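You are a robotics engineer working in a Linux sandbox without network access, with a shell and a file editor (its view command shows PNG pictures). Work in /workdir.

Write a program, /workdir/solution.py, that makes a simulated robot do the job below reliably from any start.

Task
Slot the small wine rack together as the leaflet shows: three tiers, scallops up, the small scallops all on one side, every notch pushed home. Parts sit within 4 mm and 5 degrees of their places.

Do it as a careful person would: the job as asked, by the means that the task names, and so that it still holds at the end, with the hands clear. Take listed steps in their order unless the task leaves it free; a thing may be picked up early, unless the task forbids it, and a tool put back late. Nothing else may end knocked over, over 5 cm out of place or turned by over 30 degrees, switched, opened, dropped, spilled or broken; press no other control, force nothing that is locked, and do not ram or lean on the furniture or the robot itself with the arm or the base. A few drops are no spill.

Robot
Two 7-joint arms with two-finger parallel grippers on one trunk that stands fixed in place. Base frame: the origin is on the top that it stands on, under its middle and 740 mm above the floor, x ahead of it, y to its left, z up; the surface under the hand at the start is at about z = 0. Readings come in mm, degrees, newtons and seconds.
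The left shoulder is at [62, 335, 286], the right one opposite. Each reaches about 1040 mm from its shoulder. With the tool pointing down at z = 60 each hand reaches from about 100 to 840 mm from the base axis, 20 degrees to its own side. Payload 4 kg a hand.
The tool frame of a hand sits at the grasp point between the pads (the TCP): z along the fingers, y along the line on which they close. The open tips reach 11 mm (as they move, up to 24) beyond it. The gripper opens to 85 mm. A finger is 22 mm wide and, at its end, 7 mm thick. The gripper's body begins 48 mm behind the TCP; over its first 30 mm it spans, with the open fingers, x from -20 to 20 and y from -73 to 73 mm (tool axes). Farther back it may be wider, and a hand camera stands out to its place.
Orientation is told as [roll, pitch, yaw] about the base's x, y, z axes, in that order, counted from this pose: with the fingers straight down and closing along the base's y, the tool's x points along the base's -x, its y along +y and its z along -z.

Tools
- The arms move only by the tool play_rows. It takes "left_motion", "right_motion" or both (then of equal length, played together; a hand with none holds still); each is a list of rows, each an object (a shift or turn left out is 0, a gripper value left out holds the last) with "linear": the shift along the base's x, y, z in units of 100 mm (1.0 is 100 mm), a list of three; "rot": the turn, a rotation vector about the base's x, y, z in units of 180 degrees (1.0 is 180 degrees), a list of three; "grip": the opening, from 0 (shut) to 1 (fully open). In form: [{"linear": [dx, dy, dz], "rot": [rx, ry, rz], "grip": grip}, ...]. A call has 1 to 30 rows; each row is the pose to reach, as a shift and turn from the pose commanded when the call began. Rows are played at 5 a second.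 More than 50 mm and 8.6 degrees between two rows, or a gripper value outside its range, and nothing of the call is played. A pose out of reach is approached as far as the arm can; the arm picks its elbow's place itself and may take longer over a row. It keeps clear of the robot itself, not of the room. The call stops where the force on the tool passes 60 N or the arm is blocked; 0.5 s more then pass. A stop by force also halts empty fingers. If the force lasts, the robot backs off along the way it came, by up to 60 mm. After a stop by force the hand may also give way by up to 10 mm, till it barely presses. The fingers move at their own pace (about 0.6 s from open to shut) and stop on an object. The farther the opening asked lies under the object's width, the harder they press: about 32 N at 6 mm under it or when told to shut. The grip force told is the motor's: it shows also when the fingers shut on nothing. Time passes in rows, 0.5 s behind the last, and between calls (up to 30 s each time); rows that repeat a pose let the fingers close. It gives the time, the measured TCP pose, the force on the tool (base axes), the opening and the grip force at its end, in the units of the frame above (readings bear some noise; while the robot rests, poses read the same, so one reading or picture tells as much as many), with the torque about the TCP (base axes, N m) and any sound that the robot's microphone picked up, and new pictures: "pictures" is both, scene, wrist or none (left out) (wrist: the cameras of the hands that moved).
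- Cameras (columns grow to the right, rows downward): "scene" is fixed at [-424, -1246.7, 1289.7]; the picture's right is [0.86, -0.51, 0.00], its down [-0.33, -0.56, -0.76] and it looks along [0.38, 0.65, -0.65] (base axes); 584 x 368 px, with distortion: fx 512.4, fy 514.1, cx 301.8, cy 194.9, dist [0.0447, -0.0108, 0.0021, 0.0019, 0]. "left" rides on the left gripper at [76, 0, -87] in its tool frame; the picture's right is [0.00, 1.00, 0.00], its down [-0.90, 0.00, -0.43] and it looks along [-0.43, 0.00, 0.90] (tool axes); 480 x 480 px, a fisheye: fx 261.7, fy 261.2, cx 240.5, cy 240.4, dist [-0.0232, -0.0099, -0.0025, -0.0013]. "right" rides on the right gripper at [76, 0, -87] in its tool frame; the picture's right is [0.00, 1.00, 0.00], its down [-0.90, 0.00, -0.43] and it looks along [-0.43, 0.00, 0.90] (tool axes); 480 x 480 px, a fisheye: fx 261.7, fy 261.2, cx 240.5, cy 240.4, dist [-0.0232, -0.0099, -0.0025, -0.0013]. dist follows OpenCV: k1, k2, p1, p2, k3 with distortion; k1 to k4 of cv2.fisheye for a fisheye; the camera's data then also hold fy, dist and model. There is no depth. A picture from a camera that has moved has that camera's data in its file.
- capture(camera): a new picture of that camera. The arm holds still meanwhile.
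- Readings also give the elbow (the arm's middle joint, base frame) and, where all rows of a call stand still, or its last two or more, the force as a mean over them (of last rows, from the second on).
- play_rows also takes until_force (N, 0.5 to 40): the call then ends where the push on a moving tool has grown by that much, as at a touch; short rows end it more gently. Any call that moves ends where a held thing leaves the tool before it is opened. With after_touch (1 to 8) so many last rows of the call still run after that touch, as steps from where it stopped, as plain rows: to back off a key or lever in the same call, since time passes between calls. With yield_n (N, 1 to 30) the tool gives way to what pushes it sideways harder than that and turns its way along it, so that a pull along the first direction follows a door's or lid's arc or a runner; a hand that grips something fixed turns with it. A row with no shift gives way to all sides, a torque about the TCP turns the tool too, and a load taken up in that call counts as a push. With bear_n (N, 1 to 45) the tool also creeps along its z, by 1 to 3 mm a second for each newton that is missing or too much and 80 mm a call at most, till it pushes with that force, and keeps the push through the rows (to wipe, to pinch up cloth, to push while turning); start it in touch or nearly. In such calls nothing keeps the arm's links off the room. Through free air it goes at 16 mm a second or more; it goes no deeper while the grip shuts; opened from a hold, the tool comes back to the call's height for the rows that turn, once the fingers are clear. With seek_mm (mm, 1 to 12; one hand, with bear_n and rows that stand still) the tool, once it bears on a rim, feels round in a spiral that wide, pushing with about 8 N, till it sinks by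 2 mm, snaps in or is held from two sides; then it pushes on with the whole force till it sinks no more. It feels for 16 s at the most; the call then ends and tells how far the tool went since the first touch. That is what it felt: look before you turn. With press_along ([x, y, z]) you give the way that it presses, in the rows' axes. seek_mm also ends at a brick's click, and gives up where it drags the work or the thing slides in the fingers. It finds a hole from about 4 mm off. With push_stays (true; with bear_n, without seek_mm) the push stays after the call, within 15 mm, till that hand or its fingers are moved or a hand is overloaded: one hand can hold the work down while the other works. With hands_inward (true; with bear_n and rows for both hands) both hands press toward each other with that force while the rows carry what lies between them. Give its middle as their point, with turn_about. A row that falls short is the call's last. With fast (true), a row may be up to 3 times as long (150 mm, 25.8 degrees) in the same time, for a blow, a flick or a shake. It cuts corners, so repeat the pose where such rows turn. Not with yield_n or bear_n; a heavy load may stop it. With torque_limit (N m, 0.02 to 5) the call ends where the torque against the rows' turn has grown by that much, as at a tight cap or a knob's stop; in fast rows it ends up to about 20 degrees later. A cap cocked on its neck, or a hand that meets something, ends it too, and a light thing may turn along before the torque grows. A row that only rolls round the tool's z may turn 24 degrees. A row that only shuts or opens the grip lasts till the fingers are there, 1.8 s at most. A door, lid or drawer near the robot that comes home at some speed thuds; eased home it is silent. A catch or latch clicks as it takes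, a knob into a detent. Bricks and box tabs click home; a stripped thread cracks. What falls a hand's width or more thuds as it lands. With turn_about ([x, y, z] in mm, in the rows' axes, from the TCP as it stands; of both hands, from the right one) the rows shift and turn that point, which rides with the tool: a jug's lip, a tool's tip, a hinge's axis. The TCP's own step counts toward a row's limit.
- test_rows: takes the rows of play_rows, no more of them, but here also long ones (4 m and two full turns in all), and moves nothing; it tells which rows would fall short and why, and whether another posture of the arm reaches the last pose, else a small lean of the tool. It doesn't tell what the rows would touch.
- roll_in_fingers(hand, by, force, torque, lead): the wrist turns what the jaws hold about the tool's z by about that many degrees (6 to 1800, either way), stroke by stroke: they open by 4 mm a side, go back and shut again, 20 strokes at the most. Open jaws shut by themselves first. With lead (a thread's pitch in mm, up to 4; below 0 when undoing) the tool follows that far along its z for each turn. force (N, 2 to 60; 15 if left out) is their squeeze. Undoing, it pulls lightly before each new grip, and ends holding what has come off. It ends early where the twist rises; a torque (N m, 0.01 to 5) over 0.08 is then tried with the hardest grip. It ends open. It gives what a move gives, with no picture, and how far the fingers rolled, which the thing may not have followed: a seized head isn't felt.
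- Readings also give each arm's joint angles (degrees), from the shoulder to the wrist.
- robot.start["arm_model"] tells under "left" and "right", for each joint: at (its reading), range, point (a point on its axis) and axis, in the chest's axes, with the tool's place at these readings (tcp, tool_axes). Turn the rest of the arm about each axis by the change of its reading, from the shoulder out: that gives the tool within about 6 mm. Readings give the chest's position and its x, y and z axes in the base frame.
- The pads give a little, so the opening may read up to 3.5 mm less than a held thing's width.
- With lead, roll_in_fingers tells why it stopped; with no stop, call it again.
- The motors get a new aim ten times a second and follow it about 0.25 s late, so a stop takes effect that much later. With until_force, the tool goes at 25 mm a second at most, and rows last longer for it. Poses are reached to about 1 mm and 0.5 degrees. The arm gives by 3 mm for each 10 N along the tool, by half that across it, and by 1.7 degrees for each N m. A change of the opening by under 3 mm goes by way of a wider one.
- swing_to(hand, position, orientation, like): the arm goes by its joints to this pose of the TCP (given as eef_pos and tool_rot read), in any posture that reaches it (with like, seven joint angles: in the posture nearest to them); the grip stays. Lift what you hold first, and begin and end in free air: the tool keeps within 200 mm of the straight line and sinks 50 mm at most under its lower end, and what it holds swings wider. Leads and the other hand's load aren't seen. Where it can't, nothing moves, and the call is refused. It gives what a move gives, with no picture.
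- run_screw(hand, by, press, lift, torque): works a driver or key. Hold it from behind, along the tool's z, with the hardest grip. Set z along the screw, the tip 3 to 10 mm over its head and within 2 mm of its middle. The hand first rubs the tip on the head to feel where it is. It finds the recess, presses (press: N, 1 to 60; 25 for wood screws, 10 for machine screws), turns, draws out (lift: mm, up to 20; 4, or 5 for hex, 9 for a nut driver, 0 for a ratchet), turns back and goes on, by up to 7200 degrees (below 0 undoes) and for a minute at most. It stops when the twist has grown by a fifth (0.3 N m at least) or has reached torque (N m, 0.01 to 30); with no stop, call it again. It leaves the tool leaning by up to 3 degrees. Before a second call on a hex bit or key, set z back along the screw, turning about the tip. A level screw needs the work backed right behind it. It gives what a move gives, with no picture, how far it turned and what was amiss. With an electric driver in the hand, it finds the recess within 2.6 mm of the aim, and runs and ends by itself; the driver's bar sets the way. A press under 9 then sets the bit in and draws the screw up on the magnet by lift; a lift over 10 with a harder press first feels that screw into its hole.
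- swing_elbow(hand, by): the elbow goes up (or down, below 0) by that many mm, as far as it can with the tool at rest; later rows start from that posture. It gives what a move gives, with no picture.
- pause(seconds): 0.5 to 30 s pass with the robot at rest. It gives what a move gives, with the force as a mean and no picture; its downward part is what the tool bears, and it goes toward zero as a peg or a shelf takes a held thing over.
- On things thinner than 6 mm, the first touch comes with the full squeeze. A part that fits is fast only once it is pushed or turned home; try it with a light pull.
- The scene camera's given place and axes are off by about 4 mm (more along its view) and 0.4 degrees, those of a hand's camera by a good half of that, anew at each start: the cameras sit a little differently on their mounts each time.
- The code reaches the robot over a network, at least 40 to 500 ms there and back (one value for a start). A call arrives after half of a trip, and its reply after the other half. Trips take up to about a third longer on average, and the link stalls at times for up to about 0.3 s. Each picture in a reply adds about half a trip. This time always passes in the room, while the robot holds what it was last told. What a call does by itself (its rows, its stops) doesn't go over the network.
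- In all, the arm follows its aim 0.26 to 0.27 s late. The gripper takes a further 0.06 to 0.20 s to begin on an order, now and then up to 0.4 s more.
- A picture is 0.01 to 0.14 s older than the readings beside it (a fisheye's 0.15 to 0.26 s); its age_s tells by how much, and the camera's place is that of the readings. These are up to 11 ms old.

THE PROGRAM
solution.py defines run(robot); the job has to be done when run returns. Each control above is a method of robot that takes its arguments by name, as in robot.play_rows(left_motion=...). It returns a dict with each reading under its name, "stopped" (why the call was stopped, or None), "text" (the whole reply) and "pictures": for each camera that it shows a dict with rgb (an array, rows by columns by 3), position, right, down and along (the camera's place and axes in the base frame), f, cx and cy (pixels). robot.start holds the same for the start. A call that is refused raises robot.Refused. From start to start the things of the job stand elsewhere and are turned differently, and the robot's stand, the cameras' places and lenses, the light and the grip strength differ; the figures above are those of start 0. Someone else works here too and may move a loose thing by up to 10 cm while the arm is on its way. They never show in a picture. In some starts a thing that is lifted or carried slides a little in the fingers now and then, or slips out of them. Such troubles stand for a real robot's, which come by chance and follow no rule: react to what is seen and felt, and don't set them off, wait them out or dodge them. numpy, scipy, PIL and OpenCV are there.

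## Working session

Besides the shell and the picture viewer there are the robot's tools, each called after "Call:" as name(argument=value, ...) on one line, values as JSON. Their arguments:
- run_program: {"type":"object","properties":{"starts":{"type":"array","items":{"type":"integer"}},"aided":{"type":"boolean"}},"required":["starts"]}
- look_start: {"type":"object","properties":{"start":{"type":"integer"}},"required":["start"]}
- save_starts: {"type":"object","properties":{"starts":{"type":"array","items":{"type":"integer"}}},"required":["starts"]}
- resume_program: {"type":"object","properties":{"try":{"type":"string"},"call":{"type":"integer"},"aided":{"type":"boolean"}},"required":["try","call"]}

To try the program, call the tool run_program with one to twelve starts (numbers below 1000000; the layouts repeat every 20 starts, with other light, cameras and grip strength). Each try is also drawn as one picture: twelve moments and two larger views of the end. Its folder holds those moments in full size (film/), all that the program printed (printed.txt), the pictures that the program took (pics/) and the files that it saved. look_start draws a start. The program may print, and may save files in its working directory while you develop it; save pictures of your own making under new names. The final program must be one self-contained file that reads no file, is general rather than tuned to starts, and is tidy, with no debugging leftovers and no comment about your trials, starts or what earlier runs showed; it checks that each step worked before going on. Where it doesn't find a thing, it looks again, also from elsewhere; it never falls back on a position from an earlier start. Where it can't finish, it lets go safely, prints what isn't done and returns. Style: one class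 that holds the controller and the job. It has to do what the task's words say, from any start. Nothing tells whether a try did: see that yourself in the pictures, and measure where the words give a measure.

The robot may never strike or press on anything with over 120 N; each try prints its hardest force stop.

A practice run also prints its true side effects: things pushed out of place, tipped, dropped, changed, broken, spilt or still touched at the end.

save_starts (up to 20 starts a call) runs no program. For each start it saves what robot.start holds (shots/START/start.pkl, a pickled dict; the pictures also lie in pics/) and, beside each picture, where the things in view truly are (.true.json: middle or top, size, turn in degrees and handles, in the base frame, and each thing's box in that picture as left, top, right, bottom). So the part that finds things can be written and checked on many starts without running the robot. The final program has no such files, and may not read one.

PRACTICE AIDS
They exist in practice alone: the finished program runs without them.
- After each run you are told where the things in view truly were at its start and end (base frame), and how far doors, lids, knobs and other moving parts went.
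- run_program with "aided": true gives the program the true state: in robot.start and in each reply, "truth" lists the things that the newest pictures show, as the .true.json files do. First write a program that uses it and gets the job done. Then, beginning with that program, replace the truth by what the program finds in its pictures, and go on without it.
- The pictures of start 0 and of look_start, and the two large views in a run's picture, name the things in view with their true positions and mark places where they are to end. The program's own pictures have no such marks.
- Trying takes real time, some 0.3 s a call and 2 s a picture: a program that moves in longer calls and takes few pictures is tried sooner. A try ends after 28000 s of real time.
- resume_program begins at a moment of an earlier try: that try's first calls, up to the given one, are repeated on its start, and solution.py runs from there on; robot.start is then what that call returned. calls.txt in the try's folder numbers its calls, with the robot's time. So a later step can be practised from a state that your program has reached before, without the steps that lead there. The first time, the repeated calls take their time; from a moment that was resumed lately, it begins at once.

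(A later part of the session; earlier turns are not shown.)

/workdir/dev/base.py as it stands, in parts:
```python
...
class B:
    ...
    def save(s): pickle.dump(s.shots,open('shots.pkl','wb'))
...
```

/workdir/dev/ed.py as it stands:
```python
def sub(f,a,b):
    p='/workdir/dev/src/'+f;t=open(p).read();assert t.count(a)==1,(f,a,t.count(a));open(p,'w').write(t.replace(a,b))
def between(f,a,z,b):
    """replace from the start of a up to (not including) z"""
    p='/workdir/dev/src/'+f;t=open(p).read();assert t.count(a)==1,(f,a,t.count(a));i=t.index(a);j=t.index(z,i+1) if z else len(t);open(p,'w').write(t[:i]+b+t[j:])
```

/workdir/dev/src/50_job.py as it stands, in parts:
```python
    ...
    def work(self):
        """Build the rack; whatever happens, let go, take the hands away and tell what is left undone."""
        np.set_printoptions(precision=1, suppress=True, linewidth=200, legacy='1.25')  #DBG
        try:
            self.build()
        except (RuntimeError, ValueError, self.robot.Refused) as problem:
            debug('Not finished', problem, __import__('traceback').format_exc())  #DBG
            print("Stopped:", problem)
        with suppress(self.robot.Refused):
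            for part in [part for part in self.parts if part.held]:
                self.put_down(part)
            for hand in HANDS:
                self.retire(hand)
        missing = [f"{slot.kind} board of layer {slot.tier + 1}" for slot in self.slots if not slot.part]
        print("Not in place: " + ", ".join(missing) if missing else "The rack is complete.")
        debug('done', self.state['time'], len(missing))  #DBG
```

```bash
cd /workdir/dev; python - <<'E'
from ed import sub
sub('50_job.py','except (RuntimeError, ValueError, self.robot.Refused) as problem:','except Exception as problem:')
E
python build.py final; cd ..; awk 'length>120{print FILENAME": "FNR": "length}' solution.py; grep -n -i 'debug\|DBG\|dump\|pickle\|open(\|truth\|trial\|start [0-9]\|run [0-9]' solution.py; python -m pyflakes solution.py 2>&1 | head; python -m pycodestyle --max-line-length=120 solution.py 2>&1 | head; python - <<'E'
import ast,re
t=open('/workdir/solution.py').read();tree=ast.parse(t)
names=[]
for n in ast.walk(tree):
    if isinstance(n,ast.FunctionDef): names.append(n.name)
for n in tree.body:
    if isinstance(n,ast.Assign):
        names+=[x.id for tg in n.targets for x in ast.walk(tg) if isinstance(x,ast.Name)]
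    if isinstance(n,(ast.Import,ast.ImportFrom)): names+=[(a.asname or a.name) for a in n.names]
print('used once:',[n for n in names if len(re.findall(r'\b'+n+r'\b',t))<2])
attrs=set(re.findall(r'self\.(\w+)',t));print('attrs once:',[a for a in attrs if len(re.findall(r'\b'+a+r'\b',t))<2])
# locals that are assigned but never read
for f in ast.walk(tree):
    if isinstance(f,ast.FunctionDef):
        st={x.id for x in ast.walk(f) if isinstance(x,ast.Name) and isinstance(x.ctx,ast.Store)}|{a.arg for a in f.args.args}
        ld={x.id for x in ast.walk(f) if isinstance(x,ast.Name) and isinstance(x.ctx,ast.Load)}
        if st-ld-{'_'}: print(f.name,st-ld-{'_'})
print([n.name for n in tree.body if isinstance(n,ast.ClassDef)])
E
sed -n '78,92p;155,175p' solution.py; tail -45 solution.py; grep -c 'left the' runs/035_start145/calls.txt; sed -n '60,64p' runs/035_start145/calls.txt | cut -c1-250
```

```text
1726 lines
python3.13: No module named pyflakes
python3.13: No module named pycodestyle
used once: ['__init__']
attrs once: []
['RackBuilder']
    return pose


def turn(axis, degrees):
    return Rotation.from_euler(axis, degrees, degrees=True).as_matrix()


def upright(x, y, yaw, z=0.0):
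    return frame(turn("z", yaw), (x, y, z))


def tool_pose(x, y, z, yaw, tilt=0.0):
    """The tool pointing down, then tilted about the line on which its fingers close."""
    return frame(turn("z", yaw) @ TOOL_DOWN @ turn("y", -tilt), (x, y, z))


def corners(xs, ys, zs):
    return np.stack(np.meshgrid(xs, ys, zs, indexing="ij"), axis=-1).reshape(-1, 3).astype(float)


class RackBuilder:
    """The controller for both arms, and the job."""

    def __init__(self, robot):
        self.robot, self.state = robot, dict(robot.start, pictures=dict(robot.start["pictures"]))
        self.shapes = {kind: self.make_shape(kind) for kind in BOARDS}
        self.holds = {kind: self.make_holds(kind) for kind in BOARDS}
        self.ear_holds = {kind: self.make_ear_holds(kind) for kind in BOARDS}
        self.hand_points, self.slots = self.make_hand(), self.make_slots()
        self.aim = {hand: self.tool(hand) for hand in HANDS}
        self.mount = {hand: np.eye(4) for hand in HANDS}
        self.fringe = {hand: -0.4 for hand in HANDS}
        self.mount_trust = np.diag(np.tile(MOUNT_GIVE, 2) ** -2.0)
        self.parts, self.leaflet, self.site, self.table_left = [], None, None, TALL
        self.in_doubt, self.just_surveyed, self.failed_grips = False, False, []

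            self.put_down(part)
        self.failed_grips.append((hand, source))

    def put_down(self, part):
        """Stand a held part on what is under it, and let go; if it has left the fingers, its place isn't known."""
        hand = part.held
        if self.holding(hand):
            height = apply(self.tool(hand) @ part.pose, self.shapes[part.kind].hull)[:, 2].min()
            self.move(hand, raised(self.aim[hand], -height - 15), 6.0, until_force=TOUCH)
        if self.holding(hand):
            part.held, part.pose = None, self.tool(hand) @ part.pose
        else:
            self.parts = [other for other in self.parts if other is not part]
        self.let_go(hand)

    def build(self):
        """Move by move; the table is surveyed again after any mishap, and once more to check the finished rack."""
        self.survey(self.find_wall())
        for _ in range(MOST_MOVES):
            if self.just_surveyed and not any(slot.part for slot in self.slots):
                self.choose_site()
            self.carry_out(self.next_move())
            if self.in_doubt or not self.open_slots(BOARDS):
                self.survey()
                if not self.open_slots(BOARDS):
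                    return
        raise RuntimeError("too many moves went wrong")

    def work(self):
        """Build the rack; whatever happens, let go, take the hands away and tell what is left undone."""
        try:
            self.build()
        except Exception as problem:
            print("Stopped:", problem)
        with suppress(self.robot.Refused):
            for part in [part for part in self.parts if part.held]:
                self.put_down(part)
            for hand in HANDS:
                self.retire(hand)
        missing = [f"{slot.kind} board of layer {slot.tier + 1}" for slot in self.slots if not slot.part]
        print("Not in place: " + ", ".join(missing) if missing else "The rack is complete.")


def run(robot):
    RackBuilder(robot).work()
0
60 153.5 s play_rows
61 155.1 s play_rows
62 155.9 s play_rows
63 157.7 s play_rows
64 159.3 s play_rows
```

```bash
cd /workdir/dev; python - <<'E'
from ed import sub
sub('50_job.py','''        else:
            self.parts = [other for other in self.parts if other is not part]
''','''        else:
            print(f"A {part.kind} board slipped out of the {hand} hand.")
            self.parts = [other for other in self.parts if other is not part]
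''')
E
python build.py final; cp ../solution.py sol_final1.py; md5sum ../solution.py
```

```text
1727 lines
2e7e51e39a89ed747ac644127ab7a535  ../solution.py
```

Call:
run_program(starts=[148,149,150,151,152,153,154,155,156,157,158,159])

```text
start 148: the program ran to its end; ended at 429 s after 220 calls; force stops 0; side effects: none; picture: runs/036_start148/film.png
truly, at the start (base frame, mm): low foot middle [259.0, -40.0, 17.0], turned 42.0 degrees; low foot middle [215.0, -164.0, 17.0], turned 14.0 degrees; neck rail middle [335.0, 115.0, 22.0], turned 13.0 degrees; bottle rail middle [320.0, 185.0, 22.0], turned 0.0 degrees; tall side middle [337.0, -248.0, 51.0], turned -4.0 degrees; tall side middle [221.0, -328.0, 51.0], turned 19.0 degrees; neck rail middle [407.0, 238.0, 22.0], turned -2.0 degrees; bottle rail middle [335.0, 289.0, 22.0], turned 1.0 degrees; tall side middle [307.0, -421.0, 51.0], turned 5.0 degrees; tall side middle [233.0, -496.0, 51.0], turned 5.0 degrees; neck rail middle [339.0, 342.0, 22.0], turned -2.0 degrees; bottle rail middle [324.0, 458.0, 22.0], turned -151.0 degrees; leaflet middle [572.0, -158.0, 133.0], turned -93.0 degrees
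truly, at the end (base frame, mm): low foot middle [412.0, -61.0, 17.0], turned 90.0 degrees; low foot middle [188.0, -63.0, 17.0], turned 90.0 degrees; neck rail middle [300.0, 15.0, 34.0], turned 0.0 degrees; bottle rail middle [300.0, -141.0, 34.0], turned 0.0 degrees; tall side middle [188.0, -63.0, 85.0], turned -90.0 degrees; tall side middle [413.0, -62.0, 187.0], turned 90.0 degrees; neck rail middle [300.0, 15.0, 136.0], turned 1.0 degrees; bottle rail middle [301.0, -141.0, 136.0], turned 0.0 degrees; tall side middle [412.0, -62.0, 85.0], turned 90.0 degrees; tall side middle [189.0, -63.0, 187.0], turned 90.0 degrees; neck rail middle [300.0, 16.0, 238.0], turned 0.0 degrees; bottle rail middle [301.0, -141.0, 238.0], turned -180.0 degrees; hanging loop middle [360.0, -770.0, 27.0], turned -90.0 degrees; leaflet middle [572.0, -158.0, 133.0], turned -93.0 degrees
The rack is complete.

start 149: the program ran to its end; ended at 504 s after 207 calls; force stops 0; side effects: none; picture: runs/036_start149/film.png
truly, at the start (base frame, mm): low foot middle [311.0, 110.0, 17.0], turned -172.0 degrees; low foot middle [226.0, -49.0, 17.0], turned 110.0 degrees; neck rail middle [236.0, 186.0, 22.0], turned 173.0 degrees; bottle rail middle [297.0, 241.0, 22.0], turned -2.0 degrees; tall side middle [331.0, -212.0, 51.0], turned -19.0 degrees; tall side middle [291.0, -286.0, 51.0], turned 4.0 degrees; neck rail middle [412.0, 283.0, 22.0], turned -2.0 degrees; bottle rail middle [372.0, 353.0, 22.0], turned 1.0 degrees; tall side middle [272.0, -353.0, 51.0], turned 11.0 degrees; tall side middle [207.0, -460.0, 51.0], turned 24.0 degrees; neck rail middle [341.0, 418.0, 22.0], turned 1.0 degrees; bottle rail middle [337.0, 519.0, 22.0],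 turned -18.0 degrees; leaflet middle [571.0, -33.0, 133.0], turned -90.0 degrees
truly, at the end (base frame, mm): low foot middle [412.0, 10.0, 17.0], turned -90.0 degrees; low foot middle [188.0, 11.0, 17.0], turned 90.0 degrees; neck rail middle [300.0, 88.0, 34.0], turned 180.0 degrees; bottle rail middle [299.0, -68.0, 34.0], turned 0.0 degrees; tall side middle [188.0, 10.0, 85.0], turned -90.0 degrees; tall side middle [412.0, 10.0, 85.0], turned 90.0 degrees; neck rail middle [301.0, 88.0, 136.0], turned 0.0 degrees; bottle rail middle [300.0, -68.0, 136.0], turned 0.0 degrees; tall side middle [412.0, 10.0, 187.0], turned 90.0 degrees; tall side middle [188.0, 10.0, 187.0], turned 90.0 degrees; neck rail middle [301.0, 88.0, 238.0], turned 0.0 degrees; bottle rail middle [299.0, -68.0, 238.0], turned 0.0 degrees; hanging loop middle [360.0, -720.0, 27.0], turned -90.0 degrees; brass crown middle [380.0, -800.0, 12.0], turned -90.0 degrees; candle sleeve middle [288.0, -787.0, 29.0], turned -90.0 degrees; candle sleeve middle [222.0, -754.0, 29.0], turned -90.0 degrees
The rack is complete.

start 150: the program ran to its end; ended at 483 s after 243 calls; force stops 0; side effects: none; picture: runs/036_start150/film.png
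truly, at the start (base frame, mm): low foot middle [383.0, -1.0, 17.0], turned 8.0 degrees; low foot middle [234.0, -169.0, 17.0], turned -31.0 degrees; neck rail middle [354.0, 88.0, 22.0], turned 0.0 degrees; bottle rail middle [265.0, 161.0, 22.0], turned -164.0 degrees; tall side middle [274.0, -361.0, 51.0], turned -2.0 degrees; tall side middle [252.0, -317.0, 51.0], turned 3.0 degrees; neck rail middle [357.0, 419.0, 22.0], turned 162.0 degrees; bottle rail middle [320.0, 235.0, 22.0], turned 0.0 degrees; tall side middle [357.0, -414.0, 51.0], turned -1.0 degrees; tall side middle [236.0, -559.0, 51.0], turned 1.0 degrees; neck rail middle [394.0, 285.0, 22.0], turned 7.0 degrees; bottle rail middle [330.0, 340.0, 22.0], turned -1.0 degrees; leaflet middle [619.0, -100.0, 133.0], turned -90.0 degrees
truly, at the end (base frame, mm): low foot middle [423.0, -70.0, 17.0], turned 90.0 degrees; low foot middle [199.0, -71.0, 17.0], turned -90.0 degrees; neck rail middle [311.0, 7.0, 34.0], turned 0.0 degrees; bottle rail middle [312.0, -149.0, 34.0], turned -180.0 degrees; tall side middle [424.0, -71.0, 85.0], turned -90.0 degrees; tall side middle [424.0, -70.0, 187.0], turned 91.0 degrees; neck rail middle [311.0, 7.0, 238.0], turned -180.0 degrees; bottle rail middle [312.0, -149.0, 136.0], turned 0.0 degrees; tall side middle [200.0, -71.0, 85.0], turned 91.0 degrees; tall side middle [200.0, -71.0, 187.0], turned 91.0 degrees; neck rail middle [311.0, 7.0, 136.0], turned 0.0 degrees; bottle rail middle [313.0, -149.0, 238.0], turned 0.0 degrees
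The rack is complete.

start 151: the program ran to its end; ended at 542 s after 241 calls; force stops 0; side effects: none; picture: runs/036_start151/film.png
truly, at the start (base frame, mm): low foot middle [318.0, 53.0, 17.0], turned 178.0 degrees; low foot middle [285.0, -168.0, 17.0], turned 15.0 degrees; neck rail middle [260.0, -42.0, 22.0], turned -19.0 degrees; bottle rail middle [324.0, 200.0, 22.0], turned -162.0 degrees; tall side middle [299.0, -247.0, 51.0], turned 5.0 degrees; tall side middle [386.0, -317.0, 51.0], turned -1.0 degrees; neck rail middle [389.0, 509.0, 22.0], turned 170.0 degrees; bottle rail middle [422.0, 318.0, 22.0], turned -170.0 degrees; tall side middle [329.0, -383.0, 51.0], turned 0.0 degrees; tall side middle [384.0, -457.0, 51.0], turned 15.0 degrees; neck rail middle [383.0, 379.0, 22.0], turned 0.0 degrees; bottle rail middle [293.0, 430.0, 22.0], turned 173.0 degrees; leaflet middle [593.0, 16.0, 133.0], turned -89.0 degrees
truly, at the end (base frame, mm): low foot middle [422.0, 0.0, 17.0], turned 90.0 degrees; low foot middle [198.0, -1.0, 17.0], turned 90.0 degrees; neck rail middle [310.0, 77.0, 34.0], turned 0.0 degrees; bottle rail middle [311.0, -79.0, 34.0], turned -180.0 degrees; tall side middle [423.0, 0.0, 85.0], turned 90.0 degrees; tall side middle [198.0, -1.0, 85.0], turned 90.0 degrees; neck rail middle [310.0, 77.0, 136.0], turned -180.0 degrees; bottle rail middle [311.0, -79.0, 136.0], turned -180.0 degrees; tall side middle [199.0, -2.0, 187.0], turned 90.0 degrees; tall side middle [423.0, -1.0, 187.0], turned 90.0 degrees; neck rail middle [310.0, 77.0, 238.0], turned 0.0 degrees; bottle rail middle [311.0, -80.0, 238.0], turned -180.0 degrees; hanging loop middle [360.0, -720.0, 27.0], turned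 -90.0 degrees; brass crown middle [380.0, -800.0, 12.0], turned -90.0 degrees; candle sleeve middle [288.0, -787.0, 29.0], turned -90.0 degrees; candle sleeve middle [222.0, -754.0, 29.0], turned -90.0 degrees
The rack is complete.

start 152: the program ran to its end; ended at 549 s after 267 calls; force stops 0; side effects: none; picture: runs/036_start152/film.png
truly, at the start (base frame, mm): low foot middle [298.0, -96.0, 17.0], turned -172.0 degrees; low foot middle [328.0, -160.0, 17.0], turned -6.0 degrees; neck rail middle [298.0, -35.0, 22.0], turned -179.0 degrees; bottle rail middle [301.0, 73.0, 22.0], turned -14.0 degrees; tall side middle [231.0, -236.0, 51.0], turned 9.0 degrees; tall side middle [359.0, -306.0, 51.0], turned -1.0 degrees; neck rail middle [255.0, 217.0, 22.0], turned 22.0 degrees; bottle rail middle [426.0, 332.0, 22.0], turned 179.0 degrees; tall side middle [318.0, -368.0, 51.0], turned -13.0 degrees; tall side middle [315.0, -461.0, 51.0], turned 4.0 degrees; neck rail middle [305.0, 409.0, 22.0], turned -6.0 degrees; bottle rail middle [332.0, 518.0, 22.0], turned 154.0 degrees; leaflet middle [606.0, 54.0, 133.0], turned -87.0 degrees
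truly, at the end (base frame, mm): low foot middle [202.0, -29.0, 17.0], turned -105.0 degrees; low foot middle [419.0, -86.0, 17.0], turned 75.0 degrees; neck rail middle [331.0, 18.0, 136.0], turned -15.0 degrees; bottle rail middle [290.0, -132.0, 34.0], turned -15.0 degrees; tall side middle [419.0, -86.0, 85.0], turned 75.0 degrees; tall side middle [203.0, -28.0, 85.0], turned 75.0 degrees; neck rail middle [331.0, 18.0, 34.0], turned -15.0 degrees; bottle rail middle [291.0, -132.0, 136.0], turned 165.0 degrees; tall side middle [203.0, -29.0, 187.0], turned 75.0 degrees; tall side middle [420.0, -86.0, 187.0], turned 75.0 degrees; neck rail middle [332.0, 18.0, 238.0], turned -15.0 degrees; bottle rail middle [291.0, -133.0, 238.0], turned 165.0 degrees; hanging loop middle [360.0, -720.0, 27.0], turned -90.0 degrees; brass crown middle [380.0, -800.0, 12.0], turned -90.0 degrees; candle sleeve middle [288.0, -787.0, 29.0], turned -90.0 degrees; candle sleeve middle [222.0, -754.0, 29.0], turned -90.0 degrees
The rack is complete.

start 153: the program ran to its end; ended at 471 s after 220 calls; force stops 0; side effects: none; picture: runs/036_start153/film.png
truly, at the start (base frame, mm): low foot middle [338.0, 191.0, 17.0], turned -8.0 degrees; low foot middle [371.0, -75.0, 17.0], turned 18.0 degrees; neck rail middle [193.0, 93.0, 22.0], turned -170.0 degrees; bottle rail middle [318.0, 343.0, 22.0], turned -180.0 degrees; tall side middle [219.0, -155.0, 51.0], turned 6.0 degrees; tall side middle [340.0, -211.0, 51.0], turned -3.0 degrees; neck rail middle [355.0, 627.0, 22.0], turned 24.0 degrees; bottle rail middle [316.0, 429.0, 22.0], turned -3.0 degrees; tall side middle [324.0, -264.0, 51.0], turned -7.0 degrees; tall side middle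 [366.0, -352.0, 51.0], turned -16.0 degrees; neck rail middle [240.0, 479.0, 22.0], turned 2.0 degrees; bottle rail middle [332.0, 527.0, 22.0], turned -2.0 degrees; leaflet middle [605.0, 131.0, 133.0], turned -88.0 degrees
truly, at the end (base frame, mm): low foot middle [198.0, 60.0, 17.0], turned -90.0 degrees; low foot middle [422.0, 60.0, 17.0], turned 90.0 degrees; neck rail middle [310.0, 138.0, 34.0], turned 0.0 degrees; bottle rail middle [310.0, -18.0, 34.0], turned 180.0 degrees; tall side middle [422.0, 59.0, 85.0], turned 90.0 degrees; tall side middle [198.0, 60.0, 85.0], turned -90.0 degrees; neck rail middle [310.0, 138.0, 238.0], turned 0.0 degrees; bottle rail middle [310.0, -18.0, 136.0], turned 0.0 degrees; tall side middle [197.0, 60.0, 187.0], turned 90.0 degrees; tall side middle [422.0, 60.0, 187.0], turned 90.0 degrees; neck rail middle [310.0, 138.0, 136.0], turned 0.0 degrees; bottle rail middle [309.0, -18.0, 238.0], turned 0.0 degrees; hanging loop middle [360.0, -620.0, 27.0], turned -90.0 degrees; brass crown middle [380.0, -700.0, 12.0], turned -90.0 degrees; candle sleeve middle [288.0, -687.0, 29.0], turned -90.0 degrees; candle sleeve middle [222.0, -654.0, 29.0], turned -90.0 degrees
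The rack is complete.

start 154: the program ran to its end; ended at 493 s after 196 calls; force stops 0; side effects: none; picture: runs/036_start154/film.png
truly, at the start (base frame, mm): low foot middle [340.0, 125.0, 17.0], turned -179.0 degrees; low foot middle [294.0, 42.0, 17.0], turned 172.0 degrees; neck rail middle [277.0, 350.0, 22.0], turned -154.0 degrees; bottle rail middle [345.0, 224.0, 22.0], turned 8.0 degrees; tall side middle [354.0, -51.0, 51.0], turned 7.0 degrees; tall side middle [354.0, -112.0, 51.0], turned -6.0 degrees; neck rail middle [222.0, 461.0, 22.0], turned 6.0 degrees; bottle rail middle [304.0, 529.0, 22.0], turned -180.0 degrees; tall side middle [319.0, -171.0, 51.0], turned -5.0 degrees; tall side middle [287.0, -243.0, 51.0], turned 8.0 degrees; neck rail middle [234.0, 586.0, 22.0], turned 5.0 degrees; bottle rail middle [230.0, 706.0, 22.0], turned -30.0 degrees; leaflet middle [619.0, 200.0, 133.0], turned -90.0 degrees
truly, at the end (base frame, mm): low foot middle [419.0, 168.0, 17.0], turned 105.0 degrees; low foot middle [202.0, 111.0, 17.0], turned 105.0 degrees; neck rail middle [291.0, 215.0, 34.0], turned -165.0 degrees; bottle rail middle [330.0, 63.0, 136.0], turned 15.0 degrees; tall side middle [419.0, 167.0, 85.0], turned -76.0 degrees; tall side middle [202.0, 111.0, 85.0], turned -76.0 degrees; neck rail middle [291.0, 214.0, 136.0], turned 15.0 degrees; bottle rail middle [330.0, 64.0, 34.0], turned -165.0 degrees; tall side middle [420.0, 167.0, 187.0], turned -75.0 degrees; tall side middle [203.0, 110.0, 187.0], turned -76.0 degrees; neck rail middle [292.0, 214.0, 238.0], turned 15.0 degrees; bottle rail middle [331.0, 63.0, 238.0], turned 15.0 degrees; hanging loop middle [360.0, -520.0, 27.0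], turned -90.0 degrees; brass crown middle [380.0, -600.0, 12.0], turned -90.0 degrees; candle sleeve middle [288.0, -587.0, 29.0], turned -90.0 degrees; brass column middle [380.0, -690.0, 41.0], turned -90.0 degrees
The rack is complete.

start 155: the program ran to its end; ended at 491 s after 216 calls; force stops 0; side effects: none; picture: runs/036_start155/film.png
truly, at the start (base frame, mm): low foot middle [220.0, 43.0, 17.0], turned -103.0 degrees; low foot middle [358.0, -139.0, 17.0], turned 153.0 degrees; neck rail middle [270.0, 185.0, 22.0], turned 0.0 degrees; bottle rail middle [361.0, 499.0, 22.0], turned -176.0 degrees; tall side middle [333.0, -249.0, 51.0], turned -11.0 degrees; tall side middle [256.0, -324.0, 51.0], turned 3.0 degrees; neck rail middle [273.0, 259.0, 22.0], turned 162.0 degrees; bottle rail middle [270.0, 335.0, 22.0], turned 0.0 degrees; tall side middle [303.0, -383.0, 51.0], turned 3.0 degrees; tall side middle [256.0, -443.0, 51.0], turned -5.0 degrees; neck rail middle [280.0, 385.0, 22.0], turned -4.0 degrees; bottle rail middle [245.0, 443.0, 22.0], turned 4.0 degrees; leaflet middle [569.0, 0.0, 133.0], turned -90.0 degrees
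truly, at the end (base frame, mm): low foot middle [312.0, 102.0, 17.0], turned 180.0 degrees; low foot middle [310.0, -122.0, 17.0], turned 180.0 degrees; neck rail middle [233.0, -10.0, 34.0], turned 90.0 degrees; bottle rail middle [390.0, -11.0, 136.0], turned 90.0 degrees; tall side middle [312.0, 102.0, 85.0], turned 0.0 degrees; tall side middle [312.0, 102.0, 187.0], turned 0.0 degrees; neck rail middle [234.0, -9.0, 136.0], turned -90.0 degrees; bottle rail middle [389.0, -10.0, 34.0], turned -90.0 degrees; tall side middle [311.0, -122.0, 85.0], turned 0.0 degrees; tall side middle [311.0, -122.0, 187.0], turned 0.0 degrees; neck rail middle [234.0, -10.0, 238.0], turned -90.0 degrees; bottle rail middle [390.0, -10.0, 238.0], turned -90.0 degrees; hanging loop middle [310.0, -720.0, 27.0], turned -90.0 degrees; brass crown middle [330.0, -800.0, 12.0], turned -90.0 degrees
The rack is complete.

start 156: the program ran to its end; ended at 518 s after 209 calls; force stops 0; side effects: none; picture: runs/036_start156/film.png
truly, at the start (base frame, mm): low foot middle [281.0, 304.0, 17.0], turned -12.0 degrees; low foot middle [259.0, 142.0, 17.0], turned 176.0 degrees; neck rail middle [255.0, 392.0, 22.0], turned -1.0 degrees; bottle rail middle [320.0, 435.0, 22.0], turned 0.0 degrees; tall side middle [201.0, 75.0, 51.0], turned 5.0 degrees; tall side middle [181.0, -112.0, 51.0], turned -2.0 degrees; neck rail middle [315.0, 480.0, 22.0], turned -5.0 degrees; bottle rail middle [340.0, 579.0, 22.0], turned -5.0 degrees; tall side middle [251.0, -53.0, 51.0], turned 11.0 degrees; tall side middle [308.0, -192.0, 51.0], turned 17.0 degrees; neck rail middle [334.0, 717.0, 22.0], turned 8.0 degrees; bottle rail middle [336.0, 638.0, 22.0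], turned 1.0 degrees; leaflet middle [585.0, 225.0, 133.0], turned -93.0 degrees
truly, at the end (base frame, mm): low foot middle [423.0, 151.0, 17.0], turned 90.0 degrees; low foot middle [199.0, 150.0, 17.0], turned 90.0 degrees; neck rail middle [311.0, 229.0, 34.0], turned 0.0 degrees; bottle rail middle [311.0, 73.0, 34.0], turned 0.0 degrees; tall side middle [199.0, 150.0, 85.0], turned 90.0 degrees; tall side middle [423.0, 150.0, 187.0], turned -90.0 degrees; neck rail middle [311.0, 228.0, 136.0], turned 0.0 degrees; bottle rail middle [312.0, 72.0, 136.0], turned 0.0 degrees; tall side middle [423.0, 151.0, 85.0], turned 90.0 degrees; tall side middle [199.0, 150.0, 187.0], turned 90.0 degrees; neck rail middle [310.0, 229.0, 238.0], turned 0.0 degrees; bottle rail middle [312.0, 72.0, 238.0], turned 0.0 degrees; hanging loop middle [360.0, -520.0, 27.0], turned -90.0 degrees; brass crown middle [380.0, -600.0, 12.0], turned -90.0 degrees; candle sleeve middle [288.0, -587.0, 29.0], turned -90.0 degrees; brass column middle [380.0, -690.0, 41.0], turned -90.0 degrees
The rack is complete.

start 157: the program ran to its end; ended at 608 s after 272 calls; force stops 0; side effects: none; picture: runs/036_start157/film.png
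truly, at the start (base frame, mm): low foot middle [381.0, 78.0, 17.0], turned -166.0 degrees; low foot middle [315.0, -163.0, 17.0], turned 2.0 degrees; neck rail middle [333.0, -9.0, 22.0], turned 11.0 degrees; bottle rail middle [222.0, 182.0, 22.0], turned -5.0 degrees; tall side middle [306.0, -237.0, 51.0], turned 0.0 degrees; tall side middle [281.0, -285.0, 51.0], turned -4.0 degrees; neck rail middle [372.0, 321.0, 22.0], turned 9.0 degrees; bottle rail middle [238.0, 502.0, 22.0], turned 9.0 degrees; tall side middle [369.0, -334.0, 51.0], turned 3.0 degrees; tall side middle [224.0, -420.0, 51.0], turned -13.0 degrees; neck rail middle [330.0, 387.0, 22.0], turned -5.0 degrees; bottle rail middle [264.0, 438.0, 22.0], turned 0.0 degrees; leaflet middle [619.0, 0.0, 133.0], turned -90.0 degrees
truly, at the end (base frame, mm): low foot middle [197.0, 0.0, 17.0], turned -90.0 degrees; low foot middle [421.0, 1.0, 17.0], turned 90.0 degrees; neck rail middle [309.0, 80.0, 238.0], turned 0.0 degrees; bottle rail middle [309.0, -77.0, 34.0], turned 0.0 degrees; tall side middle [197.0, 2.0, 187.0], turned 90.0 degrees; tall side middle [421.0, 1.0, 85.0], turned 90.0 degrees; neck rail middle [309.0, 79.0, 34.0], turned 0.0 degrees; bottle rail middle [309.0, -77.0, 238.0], turned 0.0 degrees; tall side middle [197.0, 1.0, 85.0], turned 90.0 degrees; tall side middle [421.0, 1.0, 187.0], turned -90.0 degrees; neck rail middle [310.0, 79.0, 136.0], turned 0.0 degrees; bottle rail middle [309.0, -77.0, 136.0], turned 0.0 degrees; hanging loop middle [360.0, -720.0, 27.0], turned -90.0 degrees; brass crown middle [380.0, -800.0, 12.0], turned -90.0 degrees; candle sleeve middle [288.0, -787.0, 29.0], turned -90.0 degrees; candle sleeve middle [222.0, -754.0, 29.0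], turned -90.0 degrees
The rack is complete.

start 158: the program ran to its end; ended at 612 s after 319 calls; force stops 0; side effects: none; picture: runs/036_start158/film.png
truly, at the start (base frame, mm): low foot middle [377.0, -188.0, 17.0], turned -100.0 degrees; low foot middle [146.0, -128.0, 17.0], turned -127.0 degrees; neck rail middle [217.0, 8.0, 22.0], turned 8.0 degrees; bottle rail middle [217.0, 98.0, 22.0], turned 1.0 degrees; tall side middle [345.0, -385.0, 51.0], turned -8.0 degrees; tall side middle [234.0, -472.0, 51.0], turned 0.0 degrees; neck rail middle [324.0, 155.0, 22.0], turned -5.0 degrees; bottle rail middle [336.0, 331.0, 22.0], turned 180.0 degrees; tall side middle [270.0, -514.0, 51.0], turned 0.0 degrees; tall side middle [219.0, -582.0, 51.0], turned 14.0 degrees; neck rail middle [286.0, 399.0, 22.0], turned 178.0 degrees; bottle rail middle [99.0, 217.0, 22.0], turned -2.0 degrees; leaflet middle [548.0, -120.0, 133.0], turned -92.0 degrees
truly, at the end (base frame, mm): low foot middle [311.0, -271.0, 17.0], turned 180.0 degrees; low foot middle [311.0, -47.0, 17.0], turned 180.0 degrees; neck rail middle [234.0, -159.0, 34.0], turned 90.0 degrees; bottle rail middle [390.0, -159.0, 34.0], turned 90.0 degrees; tall side middle [312.0, -47.0, 85.0], turned 0.0 degrees; tall side middle [312.0, -271.0, 187.0], turned 0.0 degrees; neck rail middle [234.0, -159.0, 136.0], turned -90.0 degrees; bottle rail middle [390.0, -160.0, 136.0], turned 90.0 degrees; tall side middle [313.0, -47.0, 187.0], turned 0.0 degrees; tall side middle [312.0, -271.0, 85.0], turned 0.0 degrees; neck rail middle [234.0, -159.0, 238.0], turned 90.0 degrees; bottle rail middle [391.0, -159.0, 238.0], turned 90.0 degrees
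The rack is complete.

start 159: the program ran to its end; ended at 565 s after 240 calls; force stops 0; side effects: none; picture: runs/036_start159/film.png
truly, at the start (base frame, mm): low foot middle [315.0, 200.0, 17.0], turned 4.0 degrees; low foot middle [350.0, 30.0, 17.0], turned -143.0 degrees; neck rail middle [318.0, 318.0, 22.0], turned 173.0 degrees; bottle rail middle [207.0, 593.0, 22.0], turned 6.0 degrees; tall side middle [295.0, -111.0, 51.0], turned -6.0 degrees; tall side middle [422.0, -198.0, 51.0], turned -12.0 degrees; neck rail middle [290.0, 380.0, 22.0], turned -3.0 degrees; bottle rail middle [280.0, 439.0, 22.0], turned -2.0 degrees; tall side middle [331.0, -279.0, 51.0], turned -6.0 degrees; tall side middle [350.0, -352.0, 51.0], turned 9.0 degrees; neck rail middle [426.0, 492.0, 22.0], turned -4.0 degrees; bottle rail middle [348.0, 543.0, 22.0], turned 0.0 degrees; leaflet middle [564.0, 61.0, 133.0], turned -92.0 degrees
truly, at the end (base frame, mm): low foot middle [403.0, 90.0, 17.0], turned 89.0 degrees; low foot middle [179.0, 92.0, 17.0], turned -91.0 degrees; neck rail middle [293.0, 169.0, 34.0], turned 180.0 degrees; bottle rail middle [291.0, 13.0, 238.0], turned 0.0 degrees; tall side middle [180.0, 92.0, 85.0], turned -90.0 degrees; tall side middle [404.0, 90.0, 85.0], turned -91.0 degrees; neck rail middle [293.0, 169.0, 136.0], turned 0.0 degrees; bottle rail middle [291.0, 13.0, 34.0], turned 0.0 degrees; tall side middle [180.0, 92.0, 187.0], turned 90.0 degrees; tall side middle [404.0, 90.0, 187.0], turned 90.0 degrees; neck rail middle [293.0, 169.0, 238.0], turned 0.0 degrees; bottle rail middle [292.0, 13.0, 136.0], turned 0.0 degrees; hanging loop middle [360.0, -620.0, 27.0], turned -90.0 degrees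; brass crown middle [380.0, -700.0, 12.0], turned -90.0 degrees; candle sleeve middle [288.0, -687.0, 29.0], turned -90.0 degrees; candle sleeve middle [222.0, -654.0, 29.0], turned -90.0 degrees
The rack is complete.
```

```bash
cd /workdir; md5sum solution.py dev/sol_final1.py runs/036_start148/solution.py; for d in runs/036_start*; do echo "$d: $(cat $d/printed.txt | tr '\n' ' ')"; done; ls runs/036_start148 runs/036_start148/film | head -30; python - <<'E'
from PIL import Image, ImageDraw
import glob
fs=sorted(glob.glob('/workdir/runs/036_start*/film.png'))
W,H=400,330
out=Image.new('RGB',(4*W,3*H))
for i,f in enumerate(fs):
    d=f.rsplit('/',1)[0]
    last=sorted(glob.glob(d+'/film/*'))[-1]
    im=Image.open(last).convert('RGB');w,h=im.size
    im=im.crop((int(w*.12),0,int(w*.88),h)).resize((W,H))
    ImageDraw.Draw(im).text((4,4),d[-8:],fill=(255,255,0))
    out.paste(im,((i%4)*W,(i//4)*H))
out.save('/workdir/view/ends036.png');print(last,(w,h))
E
```

```text
2e7e51e39a89ed747ac644127ab7a535  solution.py
2e7e51e39a89ed747ac644127ab7a535  dev/sol_final1.py
2e7e51e39a89ed747ac644127ab7a535  runs/036_start148/solution.py
runs/036_start148: The rack is complete. 
runs/036_start149: The rack is complete. 
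runs/036_start150: The rack is complete. 
runs/036_start151: The rack is complete. 
runs/036_start152: The rack is complete. 
runs/036_start153: The rack is complete. 
runs/036_start154: The rack is complete. 
runs/036_start155: The rack is complete. 
runs/036_start156: The rack is complete. 
runs/036_start157: The rack is complete. 
runs/036_start158: The rack is complete. 
runs/036_start159: The rack is complete. 
runs/036_start148:
calls.txt
film
film.png
pics
printed.txt
solution.py

runs/036_start148/film:
00_0s.png
01_27s.png
02_55s.png
03_80s.png
04_104s.png
05_133s.png
06_157s.png
07_197s.png
08_247s.png
09_307s.png
10_359s.png
11_429s.png
/workdir/runs/036_start159/film/11_565s.png (640, 400)
```

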